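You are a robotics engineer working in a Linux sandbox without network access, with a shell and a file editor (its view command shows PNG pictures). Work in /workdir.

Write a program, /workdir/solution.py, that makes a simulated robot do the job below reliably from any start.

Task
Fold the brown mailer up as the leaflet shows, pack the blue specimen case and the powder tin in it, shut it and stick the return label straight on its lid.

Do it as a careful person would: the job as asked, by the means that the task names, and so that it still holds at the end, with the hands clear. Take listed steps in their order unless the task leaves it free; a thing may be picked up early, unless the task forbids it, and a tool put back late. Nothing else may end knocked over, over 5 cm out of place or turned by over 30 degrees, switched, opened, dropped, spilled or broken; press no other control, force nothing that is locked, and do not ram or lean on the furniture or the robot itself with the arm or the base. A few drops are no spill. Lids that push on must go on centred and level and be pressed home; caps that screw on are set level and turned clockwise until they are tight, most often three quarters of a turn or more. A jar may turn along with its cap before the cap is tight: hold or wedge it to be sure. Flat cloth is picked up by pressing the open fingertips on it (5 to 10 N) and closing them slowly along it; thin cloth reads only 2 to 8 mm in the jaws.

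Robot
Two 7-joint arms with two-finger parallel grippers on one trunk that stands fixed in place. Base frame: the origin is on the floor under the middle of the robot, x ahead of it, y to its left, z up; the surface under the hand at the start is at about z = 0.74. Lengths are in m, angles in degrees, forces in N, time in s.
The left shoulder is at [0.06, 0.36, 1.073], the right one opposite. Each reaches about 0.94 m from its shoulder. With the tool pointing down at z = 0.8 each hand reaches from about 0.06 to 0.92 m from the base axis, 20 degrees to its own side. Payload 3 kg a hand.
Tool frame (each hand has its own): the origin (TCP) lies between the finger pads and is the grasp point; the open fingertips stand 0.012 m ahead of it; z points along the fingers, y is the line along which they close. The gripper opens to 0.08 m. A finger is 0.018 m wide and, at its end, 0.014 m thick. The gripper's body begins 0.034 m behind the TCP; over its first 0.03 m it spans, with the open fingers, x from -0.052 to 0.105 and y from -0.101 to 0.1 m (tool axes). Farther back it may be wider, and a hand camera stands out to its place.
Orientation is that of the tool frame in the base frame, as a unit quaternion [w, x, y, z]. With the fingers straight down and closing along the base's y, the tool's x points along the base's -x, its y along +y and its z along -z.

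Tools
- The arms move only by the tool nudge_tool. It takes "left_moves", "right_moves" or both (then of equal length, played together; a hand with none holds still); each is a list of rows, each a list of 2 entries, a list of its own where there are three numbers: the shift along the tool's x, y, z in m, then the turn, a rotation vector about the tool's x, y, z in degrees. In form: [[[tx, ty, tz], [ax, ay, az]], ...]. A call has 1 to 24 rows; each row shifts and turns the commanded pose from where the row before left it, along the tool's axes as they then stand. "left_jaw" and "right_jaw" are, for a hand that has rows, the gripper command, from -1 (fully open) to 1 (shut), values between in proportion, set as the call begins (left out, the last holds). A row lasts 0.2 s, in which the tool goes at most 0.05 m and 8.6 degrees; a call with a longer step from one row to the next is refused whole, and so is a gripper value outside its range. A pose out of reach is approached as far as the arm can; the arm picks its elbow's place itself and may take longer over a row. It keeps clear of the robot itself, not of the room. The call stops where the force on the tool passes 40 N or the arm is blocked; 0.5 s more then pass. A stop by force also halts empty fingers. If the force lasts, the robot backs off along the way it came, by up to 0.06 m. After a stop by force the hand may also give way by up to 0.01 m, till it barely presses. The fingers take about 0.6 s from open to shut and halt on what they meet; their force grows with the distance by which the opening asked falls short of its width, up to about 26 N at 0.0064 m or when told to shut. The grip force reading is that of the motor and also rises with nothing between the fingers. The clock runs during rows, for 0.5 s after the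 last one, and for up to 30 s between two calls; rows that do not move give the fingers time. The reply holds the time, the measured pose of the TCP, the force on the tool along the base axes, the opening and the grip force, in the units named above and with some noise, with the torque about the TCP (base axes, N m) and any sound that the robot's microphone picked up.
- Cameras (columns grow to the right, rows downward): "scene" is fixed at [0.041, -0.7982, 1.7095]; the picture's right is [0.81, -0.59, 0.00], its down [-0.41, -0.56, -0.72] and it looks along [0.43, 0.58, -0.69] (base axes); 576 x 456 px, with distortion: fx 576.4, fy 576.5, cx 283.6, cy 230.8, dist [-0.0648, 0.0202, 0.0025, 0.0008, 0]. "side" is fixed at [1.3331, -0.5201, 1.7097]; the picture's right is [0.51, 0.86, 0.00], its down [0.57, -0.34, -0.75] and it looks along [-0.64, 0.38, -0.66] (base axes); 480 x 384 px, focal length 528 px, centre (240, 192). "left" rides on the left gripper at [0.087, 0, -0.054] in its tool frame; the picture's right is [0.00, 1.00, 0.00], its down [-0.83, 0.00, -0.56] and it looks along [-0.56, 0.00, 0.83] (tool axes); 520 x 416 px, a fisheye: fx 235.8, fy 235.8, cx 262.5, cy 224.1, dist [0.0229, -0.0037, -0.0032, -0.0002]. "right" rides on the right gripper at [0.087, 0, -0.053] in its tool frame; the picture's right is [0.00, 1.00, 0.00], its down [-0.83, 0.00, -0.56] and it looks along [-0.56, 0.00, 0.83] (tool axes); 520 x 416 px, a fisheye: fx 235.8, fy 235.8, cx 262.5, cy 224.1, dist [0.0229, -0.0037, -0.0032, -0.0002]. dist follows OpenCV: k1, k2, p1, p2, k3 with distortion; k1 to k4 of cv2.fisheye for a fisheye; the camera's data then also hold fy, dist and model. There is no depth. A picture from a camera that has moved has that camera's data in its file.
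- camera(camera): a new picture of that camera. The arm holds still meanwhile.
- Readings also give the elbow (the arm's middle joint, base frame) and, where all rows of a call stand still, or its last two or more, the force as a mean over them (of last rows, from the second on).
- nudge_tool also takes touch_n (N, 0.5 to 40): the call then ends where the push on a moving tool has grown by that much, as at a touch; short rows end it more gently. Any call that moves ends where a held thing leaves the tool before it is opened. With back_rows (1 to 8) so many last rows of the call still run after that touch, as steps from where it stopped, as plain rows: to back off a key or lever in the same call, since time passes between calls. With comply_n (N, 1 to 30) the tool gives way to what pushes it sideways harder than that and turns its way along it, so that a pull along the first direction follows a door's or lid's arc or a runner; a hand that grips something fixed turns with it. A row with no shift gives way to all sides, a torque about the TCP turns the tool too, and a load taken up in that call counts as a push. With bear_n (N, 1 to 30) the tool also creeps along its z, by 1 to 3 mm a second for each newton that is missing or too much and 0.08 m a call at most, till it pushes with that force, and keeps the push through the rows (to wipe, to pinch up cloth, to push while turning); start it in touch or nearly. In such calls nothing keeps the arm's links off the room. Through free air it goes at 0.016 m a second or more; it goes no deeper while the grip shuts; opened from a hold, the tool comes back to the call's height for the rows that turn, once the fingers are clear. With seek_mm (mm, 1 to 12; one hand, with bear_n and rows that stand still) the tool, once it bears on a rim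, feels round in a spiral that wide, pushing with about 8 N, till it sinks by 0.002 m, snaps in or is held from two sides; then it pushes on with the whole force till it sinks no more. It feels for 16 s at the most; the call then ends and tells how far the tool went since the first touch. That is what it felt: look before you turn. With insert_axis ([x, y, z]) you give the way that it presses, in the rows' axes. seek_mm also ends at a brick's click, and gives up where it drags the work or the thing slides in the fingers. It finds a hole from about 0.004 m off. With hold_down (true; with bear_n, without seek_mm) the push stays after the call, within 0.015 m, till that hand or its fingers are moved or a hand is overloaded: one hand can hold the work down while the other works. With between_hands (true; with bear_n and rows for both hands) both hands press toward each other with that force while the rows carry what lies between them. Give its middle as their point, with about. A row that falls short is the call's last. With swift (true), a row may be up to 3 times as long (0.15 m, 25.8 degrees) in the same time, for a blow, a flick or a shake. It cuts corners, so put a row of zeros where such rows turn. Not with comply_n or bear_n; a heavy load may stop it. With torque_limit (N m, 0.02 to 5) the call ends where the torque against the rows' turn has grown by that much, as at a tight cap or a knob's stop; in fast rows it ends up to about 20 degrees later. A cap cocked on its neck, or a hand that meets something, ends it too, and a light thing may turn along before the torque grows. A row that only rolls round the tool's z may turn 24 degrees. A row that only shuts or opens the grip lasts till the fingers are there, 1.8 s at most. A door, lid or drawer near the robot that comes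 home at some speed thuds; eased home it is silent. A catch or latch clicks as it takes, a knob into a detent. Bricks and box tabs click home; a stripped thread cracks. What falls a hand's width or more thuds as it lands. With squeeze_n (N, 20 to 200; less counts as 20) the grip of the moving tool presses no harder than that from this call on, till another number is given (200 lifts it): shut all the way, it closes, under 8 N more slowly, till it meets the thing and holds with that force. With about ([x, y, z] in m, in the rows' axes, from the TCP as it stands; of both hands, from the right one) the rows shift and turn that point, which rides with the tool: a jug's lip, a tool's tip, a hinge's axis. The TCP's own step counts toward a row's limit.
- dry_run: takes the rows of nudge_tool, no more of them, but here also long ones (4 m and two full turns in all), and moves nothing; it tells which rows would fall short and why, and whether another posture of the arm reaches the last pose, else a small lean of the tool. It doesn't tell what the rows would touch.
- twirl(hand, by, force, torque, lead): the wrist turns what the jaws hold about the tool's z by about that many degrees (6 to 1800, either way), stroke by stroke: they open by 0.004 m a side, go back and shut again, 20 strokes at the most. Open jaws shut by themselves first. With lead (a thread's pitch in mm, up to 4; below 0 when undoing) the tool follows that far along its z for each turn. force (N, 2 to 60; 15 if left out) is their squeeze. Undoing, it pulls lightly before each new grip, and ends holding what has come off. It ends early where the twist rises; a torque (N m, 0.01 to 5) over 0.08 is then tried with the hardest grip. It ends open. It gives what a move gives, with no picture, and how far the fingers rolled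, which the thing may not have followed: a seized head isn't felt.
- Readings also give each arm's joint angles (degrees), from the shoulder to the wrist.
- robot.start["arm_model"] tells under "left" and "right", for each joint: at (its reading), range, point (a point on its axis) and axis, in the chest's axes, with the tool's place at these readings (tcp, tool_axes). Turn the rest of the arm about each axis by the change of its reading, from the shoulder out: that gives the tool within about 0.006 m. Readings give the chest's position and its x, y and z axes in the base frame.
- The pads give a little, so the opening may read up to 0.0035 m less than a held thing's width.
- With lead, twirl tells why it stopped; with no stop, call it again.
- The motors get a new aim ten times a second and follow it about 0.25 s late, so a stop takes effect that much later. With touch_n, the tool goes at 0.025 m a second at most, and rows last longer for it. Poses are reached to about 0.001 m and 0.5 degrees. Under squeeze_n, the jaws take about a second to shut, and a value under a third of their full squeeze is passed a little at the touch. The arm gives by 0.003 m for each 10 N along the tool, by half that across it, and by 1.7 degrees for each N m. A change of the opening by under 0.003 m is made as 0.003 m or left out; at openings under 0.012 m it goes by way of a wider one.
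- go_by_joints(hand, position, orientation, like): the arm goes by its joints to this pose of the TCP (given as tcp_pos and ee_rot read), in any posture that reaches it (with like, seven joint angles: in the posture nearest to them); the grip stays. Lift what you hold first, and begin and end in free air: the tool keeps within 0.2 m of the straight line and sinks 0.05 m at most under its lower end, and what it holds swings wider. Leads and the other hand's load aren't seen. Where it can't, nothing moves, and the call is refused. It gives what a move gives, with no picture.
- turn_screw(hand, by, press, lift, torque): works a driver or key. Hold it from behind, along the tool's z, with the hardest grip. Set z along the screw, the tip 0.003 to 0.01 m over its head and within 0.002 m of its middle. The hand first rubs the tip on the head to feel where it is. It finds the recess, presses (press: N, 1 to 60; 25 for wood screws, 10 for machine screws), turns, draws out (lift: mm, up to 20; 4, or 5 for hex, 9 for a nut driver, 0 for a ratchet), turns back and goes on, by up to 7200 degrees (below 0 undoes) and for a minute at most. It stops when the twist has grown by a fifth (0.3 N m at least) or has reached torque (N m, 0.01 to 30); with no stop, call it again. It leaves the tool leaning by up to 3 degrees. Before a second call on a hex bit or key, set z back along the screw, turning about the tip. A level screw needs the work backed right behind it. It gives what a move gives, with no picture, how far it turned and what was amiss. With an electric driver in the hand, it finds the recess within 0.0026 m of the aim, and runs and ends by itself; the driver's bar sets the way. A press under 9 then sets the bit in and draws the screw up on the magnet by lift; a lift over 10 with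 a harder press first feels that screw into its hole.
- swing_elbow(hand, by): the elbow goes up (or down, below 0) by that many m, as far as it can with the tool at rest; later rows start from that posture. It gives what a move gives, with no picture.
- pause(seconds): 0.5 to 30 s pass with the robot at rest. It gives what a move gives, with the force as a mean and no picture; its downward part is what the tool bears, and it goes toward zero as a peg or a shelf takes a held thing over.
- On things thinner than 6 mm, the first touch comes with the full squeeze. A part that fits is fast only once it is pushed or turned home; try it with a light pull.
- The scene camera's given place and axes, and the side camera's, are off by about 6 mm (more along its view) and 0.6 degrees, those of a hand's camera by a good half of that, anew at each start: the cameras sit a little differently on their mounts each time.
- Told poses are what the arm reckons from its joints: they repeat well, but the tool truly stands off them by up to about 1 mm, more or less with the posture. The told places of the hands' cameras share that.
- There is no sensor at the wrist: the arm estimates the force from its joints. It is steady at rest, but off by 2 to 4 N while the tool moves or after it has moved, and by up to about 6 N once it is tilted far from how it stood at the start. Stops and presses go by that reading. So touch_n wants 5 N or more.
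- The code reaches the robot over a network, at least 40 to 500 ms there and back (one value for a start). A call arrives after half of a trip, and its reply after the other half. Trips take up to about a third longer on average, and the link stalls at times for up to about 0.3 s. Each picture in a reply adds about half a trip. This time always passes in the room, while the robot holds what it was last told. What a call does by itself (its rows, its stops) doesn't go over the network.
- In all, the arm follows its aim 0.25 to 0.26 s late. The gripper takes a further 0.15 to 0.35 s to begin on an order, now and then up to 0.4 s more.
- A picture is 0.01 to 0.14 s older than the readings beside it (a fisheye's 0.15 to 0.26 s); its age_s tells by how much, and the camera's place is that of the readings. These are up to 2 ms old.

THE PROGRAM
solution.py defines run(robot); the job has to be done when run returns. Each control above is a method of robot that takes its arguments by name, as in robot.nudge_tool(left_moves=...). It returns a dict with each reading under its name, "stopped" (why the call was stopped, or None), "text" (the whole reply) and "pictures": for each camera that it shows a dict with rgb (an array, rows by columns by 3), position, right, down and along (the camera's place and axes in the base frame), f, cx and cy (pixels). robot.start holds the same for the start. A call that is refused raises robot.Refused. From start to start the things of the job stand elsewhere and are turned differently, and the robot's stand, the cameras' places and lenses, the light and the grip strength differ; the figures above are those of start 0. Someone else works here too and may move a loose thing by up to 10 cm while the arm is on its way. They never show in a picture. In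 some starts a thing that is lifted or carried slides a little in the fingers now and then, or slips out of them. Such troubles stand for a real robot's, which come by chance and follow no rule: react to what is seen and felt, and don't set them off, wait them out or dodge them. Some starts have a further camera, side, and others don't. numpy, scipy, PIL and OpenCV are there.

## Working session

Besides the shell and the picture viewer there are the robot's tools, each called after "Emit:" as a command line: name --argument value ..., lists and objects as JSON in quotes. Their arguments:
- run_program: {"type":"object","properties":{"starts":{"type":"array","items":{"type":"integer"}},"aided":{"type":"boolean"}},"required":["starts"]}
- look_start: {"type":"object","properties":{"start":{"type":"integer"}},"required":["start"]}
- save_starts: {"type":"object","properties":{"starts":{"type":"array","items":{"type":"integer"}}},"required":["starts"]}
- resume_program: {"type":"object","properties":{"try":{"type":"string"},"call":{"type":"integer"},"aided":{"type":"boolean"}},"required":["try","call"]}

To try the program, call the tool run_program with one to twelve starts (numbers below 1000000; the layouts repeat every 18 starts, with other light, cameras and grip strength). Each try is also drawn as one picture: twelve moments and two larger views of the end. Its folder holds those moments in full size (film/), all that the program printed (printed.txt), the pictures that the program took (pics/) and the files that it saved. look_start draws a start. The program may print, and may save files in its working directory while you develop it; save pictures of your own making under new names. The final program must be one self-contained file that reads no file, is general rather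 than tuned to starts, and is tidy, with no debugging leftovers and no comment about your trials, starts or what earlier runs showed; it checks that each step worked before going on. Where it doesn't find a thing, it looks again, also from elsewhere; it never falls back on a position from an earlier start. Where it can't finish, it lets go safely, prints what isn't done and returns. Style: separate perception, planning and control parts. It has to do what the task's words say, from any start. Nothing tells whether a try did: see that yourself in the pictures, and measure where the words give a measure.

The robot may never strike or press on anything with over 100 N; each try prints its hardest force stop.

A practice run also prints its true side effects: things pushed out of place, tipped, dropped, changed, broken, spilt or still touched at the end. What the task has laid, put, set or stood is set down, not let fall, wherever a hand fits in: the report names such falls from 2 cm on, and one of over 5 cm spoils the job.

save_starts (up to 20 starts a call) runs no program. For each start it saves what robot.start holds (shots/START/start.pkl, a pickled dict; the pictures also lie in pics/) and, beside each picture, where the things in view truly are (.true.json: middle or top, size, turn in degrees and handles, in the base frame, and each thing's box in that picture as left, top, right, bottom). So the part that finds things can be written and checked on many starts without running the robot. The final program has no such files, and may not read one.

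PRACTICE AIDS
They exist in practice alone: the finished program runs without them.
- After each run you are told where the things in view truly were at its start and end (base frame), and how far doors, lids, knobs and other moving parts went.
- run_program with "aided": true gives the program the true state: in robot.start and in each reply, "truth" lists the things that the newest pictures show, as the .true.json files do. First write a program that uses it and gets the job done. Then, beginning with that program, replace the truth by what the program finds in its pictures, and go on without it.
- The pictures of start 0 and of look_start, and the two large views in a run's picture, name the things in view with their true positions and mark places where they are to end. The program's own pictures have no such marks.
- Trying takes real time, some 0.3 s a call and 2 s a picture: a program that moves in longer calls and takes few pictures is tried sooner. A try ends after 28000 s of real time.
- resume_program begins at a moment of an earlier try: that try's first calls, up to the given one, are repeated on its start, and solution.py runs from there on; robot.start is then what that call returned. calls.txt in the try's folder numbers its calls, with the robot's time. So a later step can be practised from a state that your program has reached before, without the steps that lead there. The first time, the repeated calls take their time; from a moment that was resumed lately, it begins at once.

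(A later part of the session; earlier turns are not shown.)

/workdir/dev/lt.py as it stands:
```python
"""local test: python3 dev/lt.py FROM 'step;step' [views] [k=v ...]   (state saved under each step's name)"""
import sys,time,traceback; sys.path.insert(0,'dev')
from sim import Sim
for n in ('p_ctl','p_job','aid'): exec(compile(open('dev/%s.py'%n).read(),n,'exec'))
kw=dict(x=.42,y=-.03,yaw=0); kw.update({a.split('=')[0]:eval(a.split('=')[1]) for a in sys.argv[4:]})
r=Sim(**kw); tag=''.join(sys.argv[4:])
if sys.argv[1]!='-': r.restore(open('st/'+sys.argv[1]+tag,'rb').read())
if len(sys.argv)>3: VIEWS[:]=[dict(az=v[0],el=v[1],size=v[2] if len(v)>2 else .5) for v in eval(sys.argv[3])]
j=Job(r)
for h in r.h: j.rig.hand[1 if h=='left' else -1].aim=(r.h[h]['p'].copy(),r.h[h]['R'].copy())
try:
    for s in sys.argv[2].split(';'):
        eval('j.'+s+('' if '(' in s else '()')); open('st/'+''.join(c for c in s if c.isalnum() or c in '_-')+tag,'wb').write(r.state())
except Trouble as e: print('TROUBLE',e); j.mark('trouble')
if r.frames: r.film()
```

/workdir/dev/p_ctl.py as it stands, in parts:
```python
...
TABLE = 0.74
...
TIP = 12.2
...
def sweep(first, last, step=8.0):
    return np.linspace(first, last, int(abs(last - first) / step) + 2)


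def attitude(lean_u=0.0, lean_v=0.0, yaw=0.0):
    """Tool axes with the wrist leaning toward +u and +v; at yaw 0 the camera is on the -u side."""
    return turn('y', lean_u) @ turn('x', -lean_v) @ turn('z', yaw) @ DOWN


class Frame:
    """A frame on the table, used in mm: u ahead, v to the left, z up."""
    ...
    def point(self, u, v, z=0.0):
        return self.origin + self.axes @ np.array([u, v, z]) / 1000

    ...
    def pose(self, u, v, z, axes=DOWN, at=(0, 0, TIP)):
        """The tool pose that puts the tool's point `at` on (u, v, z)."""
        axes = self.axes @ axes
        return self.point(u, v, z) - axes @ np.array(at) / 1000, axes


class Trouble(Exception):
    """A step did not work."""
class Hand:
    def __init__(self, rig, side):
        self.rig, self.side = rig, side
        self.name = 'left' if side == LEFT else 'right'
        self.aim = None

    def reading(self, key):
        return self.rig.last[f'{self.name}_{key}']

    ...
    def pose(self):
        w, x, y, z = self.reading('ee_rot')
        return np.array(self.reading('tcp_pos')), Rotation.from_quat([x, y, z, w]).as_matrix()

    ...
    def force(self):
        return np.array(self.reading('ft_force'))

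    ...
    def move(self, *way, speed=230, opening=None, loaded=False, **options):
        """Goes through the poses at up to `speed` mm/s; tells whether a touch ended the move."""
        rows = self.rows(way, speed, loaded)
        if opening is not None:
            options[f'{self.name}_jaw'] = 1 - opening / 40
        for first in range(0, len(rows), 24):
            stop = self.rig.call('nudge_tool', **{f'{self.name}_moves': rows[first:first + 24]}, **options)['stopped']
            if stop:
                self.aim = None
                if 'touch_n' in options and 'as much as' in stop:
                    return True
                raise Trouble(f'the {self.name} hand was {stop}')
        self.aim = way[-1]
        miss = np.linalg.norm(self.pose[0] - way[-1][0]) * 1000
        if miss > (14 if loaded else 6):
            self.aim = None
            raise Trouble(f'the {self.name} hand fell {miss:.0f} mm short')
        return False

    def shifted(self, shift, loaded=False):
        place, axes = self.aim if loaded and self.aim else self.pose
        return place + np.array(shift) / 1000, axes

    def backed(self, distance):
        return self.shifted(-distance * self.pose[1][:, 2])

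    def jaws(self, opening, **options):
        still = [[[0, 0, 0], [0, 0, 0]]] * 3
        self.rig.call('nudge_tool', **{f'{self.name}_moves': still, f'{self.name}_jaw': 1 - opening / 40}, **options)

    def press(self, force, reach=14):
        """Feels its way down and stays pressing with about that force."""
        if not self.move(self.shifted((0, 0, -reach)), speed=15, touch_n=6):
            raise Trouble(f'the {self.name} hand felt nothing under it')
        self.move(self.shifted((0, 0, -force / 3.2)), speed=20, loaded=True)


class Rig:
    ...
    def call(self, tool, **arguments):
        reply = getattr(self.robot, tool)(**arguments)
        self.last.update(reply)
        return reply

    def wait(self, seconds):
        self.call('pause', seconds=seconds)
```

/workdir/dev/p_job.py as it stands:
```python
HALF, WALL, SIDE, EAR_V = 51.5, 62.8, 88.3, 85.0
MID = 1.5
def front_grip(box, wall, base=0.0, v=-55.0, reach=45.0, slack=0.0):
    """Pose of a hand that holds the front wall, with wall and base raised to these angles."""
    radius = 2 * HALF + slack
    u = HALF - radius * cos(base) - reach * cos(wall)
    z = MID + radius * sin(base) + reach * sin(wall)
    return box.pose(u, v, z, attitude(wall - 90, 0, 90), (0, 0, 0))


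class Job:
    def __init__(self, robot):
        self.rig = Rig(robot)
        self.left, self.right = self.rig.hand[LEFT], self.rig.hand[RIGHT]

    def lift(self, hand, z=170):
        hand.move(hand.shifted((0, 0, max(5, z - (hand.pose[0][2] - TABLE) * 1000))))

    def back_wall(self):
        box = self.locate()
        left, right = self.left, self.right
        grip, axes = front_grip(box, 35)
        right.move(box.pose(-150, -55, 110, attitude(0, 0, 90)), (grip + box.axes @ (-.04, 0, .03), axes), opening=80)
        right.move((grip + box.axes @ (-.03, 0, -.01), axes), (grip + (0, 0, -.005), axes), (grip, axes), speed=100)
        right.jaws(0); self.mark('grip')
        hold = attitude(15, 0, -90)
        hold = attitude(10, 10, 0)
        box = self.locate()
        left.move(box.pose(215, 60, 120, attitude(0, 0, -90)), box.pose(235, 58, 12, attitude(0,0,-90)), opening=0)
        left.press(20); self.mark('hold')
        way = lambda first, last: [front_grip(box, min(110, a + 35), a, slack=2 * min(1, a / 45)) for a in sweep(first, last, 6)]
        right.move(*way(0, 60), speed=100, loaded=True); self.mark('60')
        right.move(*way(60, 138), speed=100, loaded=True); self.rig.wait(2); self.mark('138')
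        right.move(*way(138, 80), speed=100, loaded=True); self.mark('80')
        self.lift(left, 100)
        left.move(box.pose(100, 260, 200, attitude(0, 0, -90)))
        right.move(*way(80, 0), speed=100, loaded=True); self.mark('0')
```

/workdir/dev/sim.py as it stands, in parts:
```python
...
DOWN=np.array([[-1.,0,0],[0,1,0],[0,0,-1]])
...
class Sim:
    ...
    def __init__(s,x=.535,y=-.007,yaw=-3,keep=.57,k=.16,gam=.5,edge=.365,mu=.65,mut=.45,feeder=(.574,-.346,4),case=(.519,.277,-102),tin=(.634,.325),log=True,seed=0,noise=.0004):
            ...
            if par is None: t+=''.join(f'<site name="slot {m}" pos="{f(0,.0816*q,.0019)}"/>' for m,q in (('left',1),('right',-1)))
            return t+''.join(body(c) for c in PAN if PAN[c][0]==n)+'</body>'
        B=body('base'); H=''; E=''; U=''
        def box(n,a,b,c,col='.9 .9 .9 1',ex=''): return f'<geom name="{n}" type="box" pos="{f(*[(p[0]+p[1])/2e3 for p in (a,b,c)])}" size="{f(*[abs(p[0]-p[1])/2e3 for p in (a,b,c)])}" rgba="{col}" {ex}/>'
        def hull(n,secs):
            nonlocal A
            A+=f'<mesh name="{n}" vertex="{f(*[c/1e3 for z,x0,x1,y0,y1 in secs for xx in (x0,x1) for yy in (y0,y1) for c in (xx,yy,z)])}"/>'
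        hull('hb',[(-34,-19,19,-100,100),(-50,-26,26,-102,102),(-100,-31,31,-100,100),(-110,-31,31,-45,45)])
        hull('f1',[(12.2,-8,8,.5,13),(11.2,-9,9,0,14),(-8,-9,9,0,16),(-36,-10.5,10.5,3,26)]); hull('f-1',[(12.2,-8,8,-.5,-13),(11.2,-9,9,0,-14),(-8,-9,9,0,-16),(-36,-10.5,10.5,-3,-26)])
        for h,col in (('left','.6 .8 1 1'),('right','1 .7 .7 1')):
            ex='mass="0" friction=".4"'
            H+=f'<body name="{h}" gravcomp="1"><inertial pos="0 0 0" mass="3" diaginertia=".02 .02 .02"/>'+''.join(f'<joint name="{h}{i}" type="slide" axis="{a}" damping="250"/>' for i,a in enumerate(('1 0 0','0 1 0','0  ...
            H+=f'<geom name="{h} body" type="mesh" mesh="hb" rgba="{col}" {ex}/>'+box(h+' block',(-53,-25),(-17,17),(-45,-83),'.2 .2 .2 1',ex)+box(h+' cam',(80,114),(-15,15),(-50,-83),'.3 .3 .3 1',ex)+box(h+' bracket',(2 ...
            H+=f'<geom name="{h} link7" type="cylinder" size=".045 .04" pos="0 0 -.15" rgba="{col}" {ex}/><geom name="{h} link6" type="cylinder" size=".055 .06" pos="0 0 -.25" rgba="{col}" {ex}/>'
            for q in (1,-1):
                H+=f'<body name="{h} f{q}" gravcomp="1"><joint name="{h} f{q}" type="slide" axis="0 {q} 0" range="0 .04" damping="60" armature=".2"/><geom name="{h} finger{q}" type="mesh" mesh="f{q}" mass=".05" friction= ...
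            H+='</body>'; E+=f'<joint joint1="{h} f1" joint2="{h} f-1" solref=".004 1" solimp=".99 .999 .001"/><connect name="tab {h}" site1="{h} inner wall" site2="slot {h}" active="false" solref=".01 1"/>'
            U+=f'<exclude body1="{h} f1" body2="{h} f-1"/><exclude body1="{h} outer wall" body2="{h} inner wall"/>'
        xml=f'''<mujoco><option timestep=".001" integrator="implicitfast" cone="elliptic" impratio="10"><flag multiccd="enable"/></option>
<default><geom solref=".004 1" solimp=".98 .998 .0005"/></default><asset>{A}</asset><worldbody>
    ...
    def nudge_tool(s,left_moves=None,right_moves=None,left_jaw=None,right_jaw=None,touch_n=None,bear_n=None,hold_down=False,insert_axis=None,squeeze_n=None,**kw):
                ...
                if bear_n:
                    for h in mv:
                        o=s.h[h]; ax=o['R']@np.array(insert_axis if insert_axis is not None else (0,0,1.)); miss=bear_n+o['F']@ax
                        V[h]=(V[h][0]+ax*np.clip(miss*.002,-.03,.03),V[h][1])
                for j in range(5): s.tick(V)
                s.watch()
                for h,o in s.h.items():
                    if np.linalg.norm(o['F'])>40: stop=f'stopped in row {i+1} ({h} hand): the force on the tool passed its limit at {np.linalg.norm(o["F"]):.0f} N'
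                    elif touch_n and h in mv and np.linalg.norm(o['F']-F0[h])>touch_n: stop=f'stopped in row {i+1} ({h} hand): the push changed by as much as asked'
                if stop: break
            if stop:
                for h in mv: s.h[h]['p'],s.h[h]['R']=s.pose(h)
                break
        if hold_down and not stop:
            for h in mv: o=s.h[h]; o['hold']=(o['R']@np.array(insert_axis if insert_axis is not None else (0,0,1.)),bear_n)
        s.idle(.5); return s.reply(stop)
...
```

View /workdir/v/a.png

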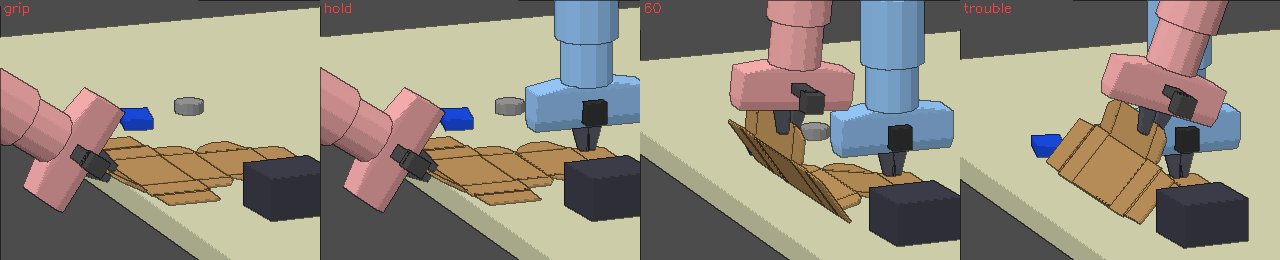

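```bash
cd /workdir; python3 - <<'EOF'
s=open('dev/p_job.py').read()
s=s[:s.index("    def back_wall")]+'''    def back_wall(self):
        box = self.locate()
        left, right = self.left, self.right
        hold = attitude(20, 0, -179)
        left.move(box.pose(120, 150, 170, attitude(0, 0, -90)), box.pose(178, 82, 80, hold), box.pose(178, 82, 12, hold, (9, 0, TIP)), opening=60)
        left.press(22); self.mark('hold')
        grip, axes = front_grip(box, 35)
        right.move(box.pose(-150, -55, 110, attitude(0, 0, 90)), (grip + box.axes @ (-.04, 0, .03), axes), opening=80)
        right.move((grip + box.axes @ (-.03, 0, -.01), axes), (grip + (0, 0, -.005), axes), (grip, axes), speed=100)
        right.jaws(0); self.mark('grip')
        way = lambda first, last: [front_grip(box, min(95, a + 35), a, slack=2 * min(1, a / 45)) for a in sweep(first, last, 6)]
        right.move(*way(0, 60), speed=100, loaded=True); self.mark('60')
        right.move(*way(60, 138), speed=100, loaded=True); self.rig.wait(2); self.mark('138')
        right.move(*way(138, 80), speed=100, loaded=True); self.mark('80')
        left.move(left.backed(50), box.pose(150, 240, 170, attitude(0, 0, -135)), box.pose(50, 300, 200, attitude(0, 0, -90)))
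        right.move(*way(80, 0), speed=100, loaded=True); self.mark('0')

    def front_wall(self):
        box = self.locate()
        left, right = self.left, self.right
        hold = attitude(0, 0, -90)
        left.move(box.pose(0, 190, 120, hold), box.pose(0, 190, 11, hold), opening=60)
        left.press(25); self.mark('hold')
        right.move(*[front_grip(box, a) for a in sweep(35, 88)], speed=100, loaded=True); self.mark('88')
        right.jaws(80)
        right.move(right.shifted((-20, 0, 70)), box.pose(-125, -35, 90), box.pose(-125, -35, 24), opening=80)
        right.jaws(0); self.mark('behind')
        way = [box.pose(-HALF - 48 * cos(a) - 2 * sin(a), -35, MID + 48 * sin(a) - 2 * cos(a), DOWN, (-9, 0, TIP)) for a in sweep(35, 150, 6)]
        right.move(*way[:-4], speed=100)
        right.move(*way[-4:], speed=20, touch_n=10); self.rig.wait(2); self.mark('143')
        right.move(*way[-6:5:-2], box.pose(-100, -35, 45), box.pose(-110, -35, 120), speed=120)
        self.lift(left, 120); self.mark('free')
'''
open('dev/p_job.py','w').write(s)
EOF
python3 dev/lt.py - "back_wall;front_wall" "[(-110,15,.55)]"
```

```text
hold       t7 [ 0.42  -0.03   0.742] -90.0 tilt 0.1  gap151
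       L f~lid 20.7, L f~L lid wing 14.8
grip       t14 [ 0.419 -0.029  0.742] -90.3 tilt 0.9 fw=34 gap227
       L f~lid 19.6, L f~L lid wing 16.6, front wall~R f 55.1
60         t17 [ 0.445 -0.03   0.791] -90.2 tilt 59.8 fw=35 bw=55 l=5 gap88
       front wall~R f 54.3, L f~lid 19.3, L f~L lid wing 15.1
138        t22 [ 0.511 -0.03   0.787] -90.1 tilt 138.8 fw=-44 bw=128 l=10 gap31
       front wall~R f 69.2, L f~lid 19.0, L f~L lid wing 14.3
80         t24 [ 0.463 -0.03   0.803] -90.1 tilt 79.9 fw=15 bw=70 l=10 gap70
       front wall~R f 64.4, L f~lid 19.2, L f~L lid wing 14.0
0          t31 [ 0.406 -0.03   0.746] -89.9 tilt 5.2 fw=30 bw=71 gap300
       front wall~R f 75.7, front wall~R body 35.1
hold       t35 [ 0.407 -0.03   0.75 ] -89.9 tilt 0.2 fw=35 bw=71 low=-7 lwt=3 liw=4 gap163
       front wall~R body 33.1, front wall~R f 54.0, L f~L inner wall 33.7
88         t37 [ 0.406 -0.031  0.754] -90.1 tilt 2.4 fw=88 bw=71 low=-6 lwt=3 liw=5 gap140
       front wall~R f 55.9, L f~L inner wall 29.2, front wall~R body 15.8
behind     t43 [ 0.406 -0.031  0.742] -90.1 tilt 0.1 fw=50 bw=72 gap93
       front wall~R body 2.8, front wall~R f 52.0, L f~L inner wall 30.3
143        t50 [ 0.411 -0.031  0.742] -88.6 tilt 0.1 fw=141 bw=72 gap70
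       L f~L inner wall 31.7, front wall~R f 13.7
TROUBLE the left hand fell 8 mm short
trouble    t54 [ 0.411 -0.031  0.742] -88.5 tilt 0.1 fw=81 bw=72 gap93
       front wall~R f 3.8, L f~L inner wall 31.2
```

View /workdir/v/a.png

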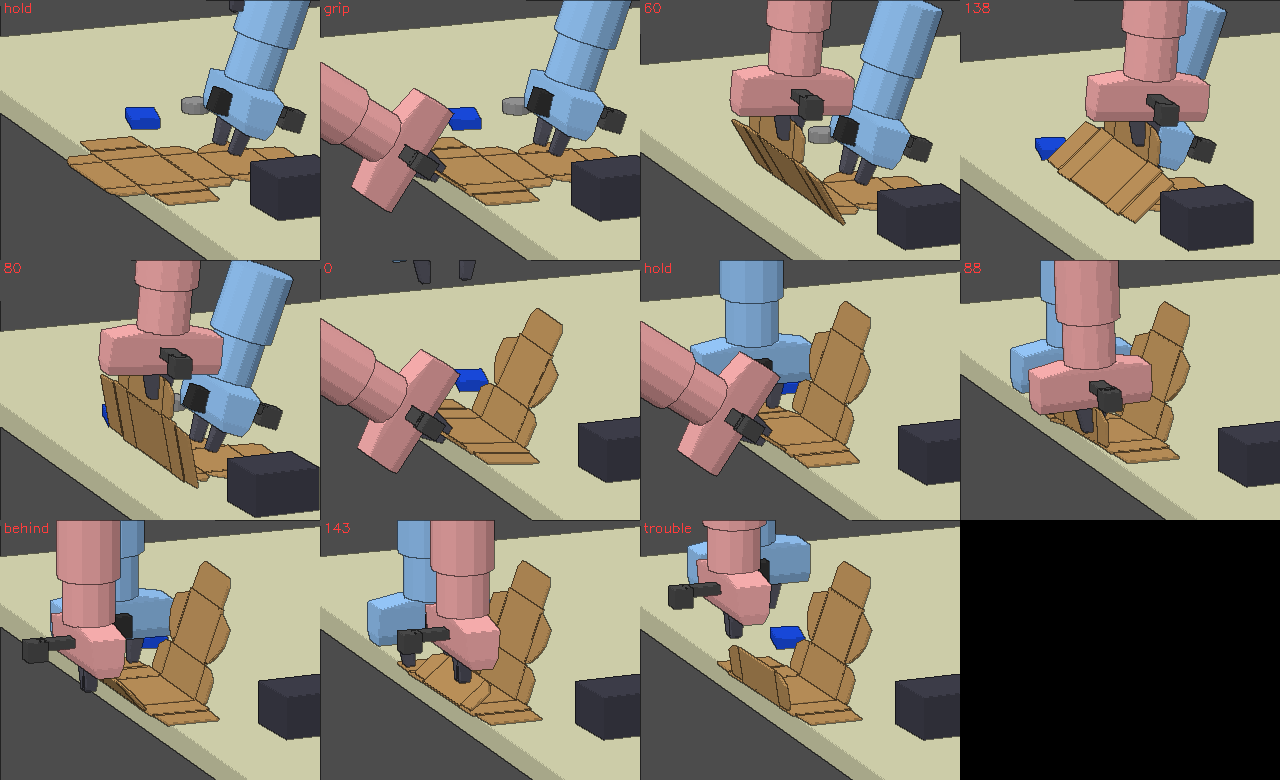

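```bash
cd /workdir; python3 - <<'EOF'
s=open('dev/sim.py').read()
s=s.replace('impratio="10"','impratio="10" noslip_iterations="3"')
s=s.replace('''hull('f1',[(12.2,-8,8,.5,13),(11.2,-9,9,0,14),(-8,-9,9,0,16),(-36,-10.5,10.5,3,26)]); hull('f-1',[(12.2,-8,8,-.5,-13),(11.2,-9,9,0,-14),(-8,-9,9,0,-16),(-36,-10.5,10.5,-3,-26)])''','''hull('f1',[(12.2,-8,8,2,13),(11.2,-9,9,2,14),(-36,-10.5,10.5,3,26)]); hull('f-1',[(12.2,-8,8,-2,-13),(11.2,-9,9,-2,-14),(-36,-10.5,10.5,-3,-26)])''')
s=s.replace('''rgba=".35 .35 .4 1"/></body>\'''','''rgba=".35 .35 .4 1"/>'+''.join(f'<geom name="{h} finger{q}#{a}{c}" type="sphere" size=".002" pos="{a*.007} {q*.002} {.002+c*.008}" mass="0" friction="{mu}" rgba=".3 .3 .3 1"/>' for a in (-1,0,1) for c in (-1,0,1))+'</body>\'''')
s=s.replace("a,b=sorted((s.gn[d.contact.geom1[i]],s.gn[d.contact.geom2[i]]))","a,b=sorted((s.gn[d.contact.geom1[i]].split('#')[0],s.gn[d.contact.geom2[i]].split('#')[0]))")
s=s.replace("elif t==6:","elif t in (6,2): z=z if t==6 else z[0]; V=np.array([[x,y,w] for x in (-1,1) for y in (-1,1) for w in (-1,1)])*z\n            elif t==6:")
s=s.replace("if s.gn[i] in hide or","if '#' in s.gn[i] or s.gn[i] in hide or")
s=s.replace("if n.startswith('left') and","if '#' not in n and n.startswith('left') and").replace("if n.startswith('right') and","if '#' not in n and n.startswith('right') and")
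open('dev/sim.py','w').write(s)
s=open('dev/p_ctl.py').read()
a=s.index("    def rows("); b=s.index("class Rig")
s=s[:a]+'''    @property
    def start(self):
        """Where the next rows begin: under load the commanded pose is not the measured one."""
        return self.aim if self.loaded and self.aim else self.pose

    def rows(self, way, speed):
        place, axes = self.start
        rows = []
        for goal, goal_axes in way:
            spin = Rotation.from_matrix(axes.T @ goal_axes).as_rotvec()
            count = max(1, math.ceil(np.linalg.norm(goal - place) * 5000 / speed),
                        math.ceil(np.degrees(np.linalg.norm(spin)) / 8.4))
            for _ in range(count):
                rows.append([(axes.T @ (goal - place) / count).tolist(), np.degrees(spin / count).tolist()])
                axes = axes @ Rotation.from_rotvec(spin / count).as_matrix()
            place = goal
        return rows

    def move(self, *way, speed=230, opening=None, unload=False, **options):
        """Goes through the poses at up to `speed` mm/s; tells whether a touch ended the move."""
        rows = self.rows(way, speed)
        self.aim = None
        self.loaded = self.loaded and not unload
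        if opening is not None:
            options[f'{self.name}_jaw'] = 1 - opening / 40
        for first in range(0, len(rows), 24):
            stop = self.rig.call('nudge_tool', **{f'{self.name}_moves': rows[first:first + 24]}, **options)['stopped']
            if stop and 'touch_n' in options and 'as much as' in stop:
                return True
            if stop:
                raise Trouble(f'the {self.name} hand was {stop}')
        miss = np.linalg.norm(self.pose[0] - way[-1][0]) * 1000
        if miss > (15 if self.loaded else 6):
            raise Trouble(f'the {self.name} hand fell {miss:.0f} mm short')
        self.aim = way[-1]
        return False

    def shifted(self, shift):
        place, axes = self.start
        return place + np.array(shift) / 1000, axes

    def backed(self, distance):
        return self.shifted(-distance * self.start[1][:, 2])

    def raised(self, z):
        """The present pose with the TCP at least z mm over the table."""
        return self.shifted((0, 0, max(5, z - (self.start[0][2] - TABLE) * 1000)))

    def jaws(self, opening, **options):
        still = [[[0, 0, 0], [0, 0, 0]]] * 3
        self.rig.call('nudge_tool', **{f'{self.name}_moves': still, f'{self.name}_jaw': 1 - opening / 40}, **options)

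    def grip(self, **options):
        self.jaws(0, **options)
        self.loaded = True

    def press(self, force, reach=16):
        """Feels its way down and stays pressing with about that force."""
        if not self.move(self.shifted((0, 0, -reach)), speed=15, touch_n=6):
            raise Trouble(f'the {self.name} hand felt nothing under it')
        self.loaded = True
        self.move(self.shifted((0, 0, -force / 3.2)), speed=20)


'''+s[b:]
s=s.replace("        self.aim = None\n\n    def reading","        self.aim = None\n        self.loaded = False\n\n    def reading")
open('dev/p_ctl.py','w').write(s)
s=open('dev/sim.py').read()
s=s.replace("the push changed by as much as asked","the force on the tool changed by as much as was asked")
open('dev/sim.py','w').write(s)
s=open('dev/p_job.py').read()
s=s.replace(", loaded=True","").replace("right.jaws(0); self.mark('grip')","right.grip(); self.mark('grip')")
s=s.replace("box.pose(50, 300, 200, attitude(0, 0, -90)))","box.pose(50, 300, 200, attitude(0, 0, -90)), unload=True)")
s=s.replace("box.pose(-125, -35, 24), opening=80)","box.pose(-125, -35, 24), unload=True)")
s=s.replace("self.lift(left, 120)","left.move(left.raised(120), unload=True)")
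a=s.index("    def lift"); b=s.index("    def back_wall"); s=s[:a]+s[b:]
open('dev/p_job.py','w').write(s)
s=open('dev/lt.py').read()
s=s.replace("for h in r.h: j.rig.hand[1 if h=='left' else -1].aim=(r.h[h]['p'].copy(),r.h[h]['R'].copy())","for h in r.h: H=j.rig.hand[1 if h=='left' else -1]; H.aim=(r.h[h]['p'].copy(),r.h[h]['R'].copy()); H.loaded=np.linalg.norm(r.h[h]['F'])>3")
open('dev/lt.py','w').write(s)
EOF
time python3 dev/lt.py - "back_wall;front_wall" "[]"
```

```text
hold       t7 [ 0.42  -0.03   0.742] -90.0 tilt 0.1  gap151
       L f~lid 21.8, L f~L lid wing 15.4
grip       t14 [ 0.42  -0.029  0.742] -90.4 tilt 0.9 fw=33 gap227
       L f~lid 19.7, L f~L lid wing 15.2, front wall~R f 52.2
60         t17 [ 0.446 -0.029  0.792] -90.3 tilt 59.3 fw=36 bw=54 l=5 gap88
       front wall~R f 52.1, L f~lid 19.5, L f~L lid wing 14.5
138        t22 [ 0.511 -0.03   0.781] -90.1 tilt 138.2 fw=-43 bw=133 l=5 gap31
       front wall~R f 52.0, L f~lid 19.0, L f~L lid wing 13.9
80         t24 [ 0.463 -0.029  0.797] -90.2 tilt 79.6 fw=15 bw=75 l=4 gap70
       front wall~R f 52.0, L f~lid 19.4, L f~L lid wing 13.8
0          t31 [ 0.418 -0.029  0.742] -89.9 tilt 1.0 fw=34 bw=74 gap300
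       front wall~R f 52.0
hold       t35 [ 0.417 -0.029  0.743] -89.9 tilt 0.1 fw=35 bw=73 gap166
       front wall~R f 52.0, L f~L inner wall 30.1
88         t37 [ 0.417 -0.029  0.743] -90.0 tilt 1.0 fw=88 bw=73 gap141
       front wall~R f 52.0, L f~L inner wall 29.4
behind     t43 [ 0.417 -0.029  0.742] -90.0 tilt 0.0 fw=51 bw=74 gap93
       front wall~R f 52.0, L f~L inner wall 29.2
143        t50 [ 0.419 -0.029  0.742] -89.4 tilt 0.0 fw=141 bw=74 rfe=-3 gap70
       L f~L inner wall 29.5, front wall~R f 15.3
free       t54 [ 0.419 -0.029  0.742] -89.4 tilt 0.0 fw=82 bw=74 gap93
       front wall~R f 3.8, L f~L inner wall 29.2
real	0m15.561s
user	0m15.650s
sys	0m0.040s
```

```bash
cd /workdir; python3 - <<'EOF'
s=open('dev/p_job.py').read()
a=s.index("    def back_wall"); b=s.index("    def front_wall")
s=s[:a]+'''    def take_front_wall(self):
        """Slides the blank till its front wall overhangs the table, grips that and sets the blank square."""
        left, right = self.left, self.right
        box = self.locate()
        self.site = Frame(self.edge + .055, self.site_y, 0)
        self.grip_v = -55.0
        hold = attitude(0, 0, -90)
        left.move(box.pose(0, 125, 140, hold), box.pose(0, 125, 12, hold), opening=70)
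        left.press(12)
        for _ in range(4):
            tcp = box.point(-88, self.grip_v)
            shift = np.array([self.edge - .036 - tcp[0], self.site.origin[1] - box.origin[1], 0]) * 1000
            if abs(shift[0]) < 8 and abs(shift[1]) < 15:
                break
            left.move(left.shifted(shift), speed=100)
            box = self.locate(); self.mark('drag')
        grip, axes = front_grip(box, 35)
        right.move(box.pose(-150, -55, 110, attitude(0, 0, 90)), (grip + box.axes @ (-.04, 0, .03), axes), opening=80)
        right.move((grip + box.axes @ (-.03, 0, -.01), axes), (grip + (0, 0, -.005), axes), (grip, axes), speed=100)
        right.grip(); self.mark('grip')
        left.move(left.raised(120), unload=True)
        right.move(*[front_grip(between(box, self.site, t), 35) for t in np.linspace(0, 1, 8)], speed=100); self.mark('placed')

    def back_wall(self):
        box = self.site
        left, right = self.left, self.right
        hold = attitude(20, 0, -179)
        left.move(box.pose(120, 150, 130, attitude(0, 0, -120)), box.pose(178, 82, 80, hold), box.pose(178, 82, 12, hold, (9, 0, TIP)), opening=60)
        left.press(20); self.mark('hold')
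        way = lambda first, last: [front_grip(box, min(95, a + 35), a, slack=0) for a in sweep(first, last, 6)]
        right.move(*way(0, 60), speed=100); self.mark('60')
        right.move(*way(60, 138), speed=100); self.rig.wait(2); self.mark('138')
        right.move(*way(138, 80), speed=100); self.mark('80')
        left.move(left.backed(50), box.pose(150, 240, 170, attitude(0, 0, -135)), box.pose(50, 300, 200, attitude(0, 0, -90)), unload=True)
        right.move(*way(80, 0), speed=100); self.mark('0')

'''+s[b:]
s=s.replace("class Job:",'''def between(a, b, t):
    x, y, _ = a.origin + t * (b.origin - a.origin)
    return Frame(x, y, a.yaw + t * (b.yaw - a.yaw))


class Job:
    edge, site_y = .365, -.02''')
open('dev/p_job.py','w').write(s)
EOF
cat > b.sh <<'EOF'
#!/bin/bash
# b.sh 'step;step' : aided build
cd /workdir
(cat dev/p_ctl.py dev/p_job.py dev/aid.py; cat <<EOT


def run(robot):
    j=Job(robot)
    for h in (j.left,j.right): h.loaded=False
    try:
        for s in """$1""".split(';'):
            if '=' in s and '(' not in s.split('=')[0]: exec(s)
            else: eval('j.'+s+('' if '(' in s else '()'))
    except Trouble as e:
        print('TROUBLE',e); j.mark('trouble')
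EOT
) > solution.py
EOF
chmod +x b.sh; python3 dev/lt.py - "take_front_wall;back_wall;front_wall" "[]" x=.535 y=-.007 yaw=-3; ./b.sh "take_front_wall;back_wall;front_wall"
```

```text
drag       t7 [0.53  0.012 0.742] -96.7 tilt 0.2  gap129
       leaflet~tuck flap 1414.4, L f~L outer wall 43.4, L f~L front ear 27.3, base~L f 11.1, front wall~L f 22.2
drag       t9 [0.53  0.013 0.742] -97.1 tilt 0.1  gap170
       leaflet~tuck flap 696.1, front wall~L f 30.4, L f~L front ear 11.3, L f~table 32.3
drag       t11 [0.529 0.015 0.742] -97.6 tilt 0.1  gap215
       leaflet~tuck flap 688.9
drag       t12 [0.529 0.016 0.742] -97.9 tilt 0.1  gap281
       leaflet~tuck flap 685.7
TROUBLE the right hand was stopped in row 2 (right hand): the force on the tool passed its limit at 43 N
trouble    t17 [0.529 0.019 0.742] -98.6 tilt 0.1  gap-0
       leaflet~tuck flap 682.1, L link6~R link6 27.4, R f~table 37.5
```

Emit:
run_program --starts '[0]' --aided true

```text
start 0: the program crashed; ended at 10 s after 6 calls; force stops 0; side effects: parcel left front ear is still touched; parcel left side is still touched; picture: runs/020_start0/film.png
truly, at the start (base frame, m): brown mailer middle [0.535, -0.007, 0.741], turned -93.0 degrees; blue specimen case middle [0.519, 0.277, 0.749], turned -102.0 degrees; brown mailer inside top [0.539, -0.007, 0.743], turned -93.0 degrees; powder tin middle [0.634, 0.325, 0.749], turned -96.0 degrees; return label middle [0.531, -0.348, 0.816], turned -86.0 degrees; brown mailer right wall top middle [0.526, -0.162, 0.741], turned to -0.0 degrees (shut 90.0, open 0.0); brown mailer right outer wall middle [0.528, -0.127, 0.741], turned to -0.0 degrees (shut 90.0, open 0.0); brown mailer right inner wall middle [0.524, -0.196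, 0.741], turned to -0.0 degrees (shut 90.0, open 0.0); brown mailer right front ear middle [0.447, -0.11, 0.741], turned to -0.0 degrees (shut 90.0, open 0.0); brown mailer right back ear middle [0.61, -0.119, 0.741], turned to 0.0 degrees (shut 90.0, open 0.0); label feeder middle [0.574, -0.346, 0.777], turned -86.0 degrees; brown mailer left inner wall middle [0.545, 0.181, 0.741], turned to -0.0 degrees (shut 90.0, open 0.0); brown mailer front wall middle [0.452, -0.002, 0.741], turned to 0.0 degrees (shut 90.0, open 0.0); brown mailer back wall middle [0.618, -0.012, 0.741], turned to -0.0 degrees (shut 90.0, open 0.0); brown mailer left wall top middle [0.543, 0.147, 0.741], turned to -0.0 degrees (shut 90.0, open 0.0); brown mailer right lid wing middle [0.693, -0.116, 0.741], turned to 0.0 degrees (shut 90.0, open 0.0)
truly, at the end (base frame, m): brown mailer middle [0.476, -0.013, 0.742], turned -84.0 degrees; blue specimen case middle [0.519, 0.277, 0.749], turned -102.0 degrees; brown mailer inside top [0.48, -0.012, 0.743], turned -84.0 degrees; powder tin middle [0.634, 0.325, 0.749], turned -96.0 degrees; return label middle [0.531, -0.348, 0.816], turned -86.0 degrees; brown mailer left outer wall middle [0.465, 0.107, 0.741], turned to -0.0 degrees (shut 90.0, open 0.0); brown mailer left front ear middle [0.385, 0.086, 0.741], turned to -0.0 degrees (shut 90.0, open 0.0); brown mailer left wall top middle [0.461, 0.141, 0.742], turned to 0.4 degrees (shut 90.0, open 0.0); brown mailer left inner wall middle [0.458, 0.175, 0.742], turned to -0.0 degrees (shut 90.0, open 0.0); brown mailer left back ear middle [0.547, 0.102, 0.742], turned to 0.1 degrees (shut 90.0, open 0.0); brown mailer front wall middle [0.394, -0.021, 0.742], turned to -0.0 degrees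 (shut 90.0, open 0.0); brown mailer back wall middle [0.559, -0.005, 0.742], turned to 0.0 degrees (shut 90.0, open 0.0); brown mailer left lid wing middle [0.63, 0.103, 0.742], turned to 0.1 degrees (shut 90.0, open 0.0); brown mailer right front ear middle [0.405, -0.128, 0.742], turned to 0.0 degrees (shut 90.0, open 0.0); brown mailer lid middle [0.64, 0.003, 0.742], turned to -0.0 degrees (shut 90.0, open 0.0); brown mailer right outer wall middle [0.488, -0.132, 0.742], turned to -0.0 degrees (shut 90.0, open 0.0)
truly, parts that move: brown mailer right wall top turns from 90 (shut) to 0 (open) degrees: -0 at the start, -0 to -0 on the way, -0 at the end; brown mailer right outer wall turns from 90 (shut) to 0 (open) degrees: -0 at the start, -0 to -0 on the way, -0 at the end; brown mailer right inner wall turns from 90 (shut) to 0 (open) degrees: -0 at the start, -0 to -0 on the way, -0 at the end; brown mailer right front ear turns from 90 (shut) to 0 (open) degrees: -0 at the start, -0 to -0 on the way, 0 at the end; brown mailer right back ear turns from 90 (shut) to 0 (open) degrees: 0 at the start, 0 to 0 on the way, 0 at the end; brown mailer left inner wall turns from 90 (shut) to 0 (open) degrees: -0 at the start, -0 to -0 on the way, -0 at the end; brown mailer front wall turns from 90 (shut) to 0 (open) degrees: 0 at the start, 0 to 0 on the way, -0 at the end; brown mailer back wall turns from 90 (shut) to 0 (open) degrees: -0 at the start, -0 to -0 on the way, 0 at the end
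Traceback (most recent call last):
  File "solution.py", line 268, in run
    else: eval('j.'+s+('' if '(' in s else '()'))
          ~~~~^^^^^^^^^^^^^^^^^^^^^^^^^^^^^^^^^^^
  File "<string>", line 1, in <module>
  File "solution.py", line 198, in take_front_wall
    box = self.locate(); self.mark('drag')
                         ~~~~~~~~~^^^^^^^^
  File "solution.py", line 253, in _mark
    r.report(tag)
    ~~~~~~~~^^^^^
TypeError: Robot.__getattr__.<locals>.call() takes 0 positional arguments but 1 was given
```

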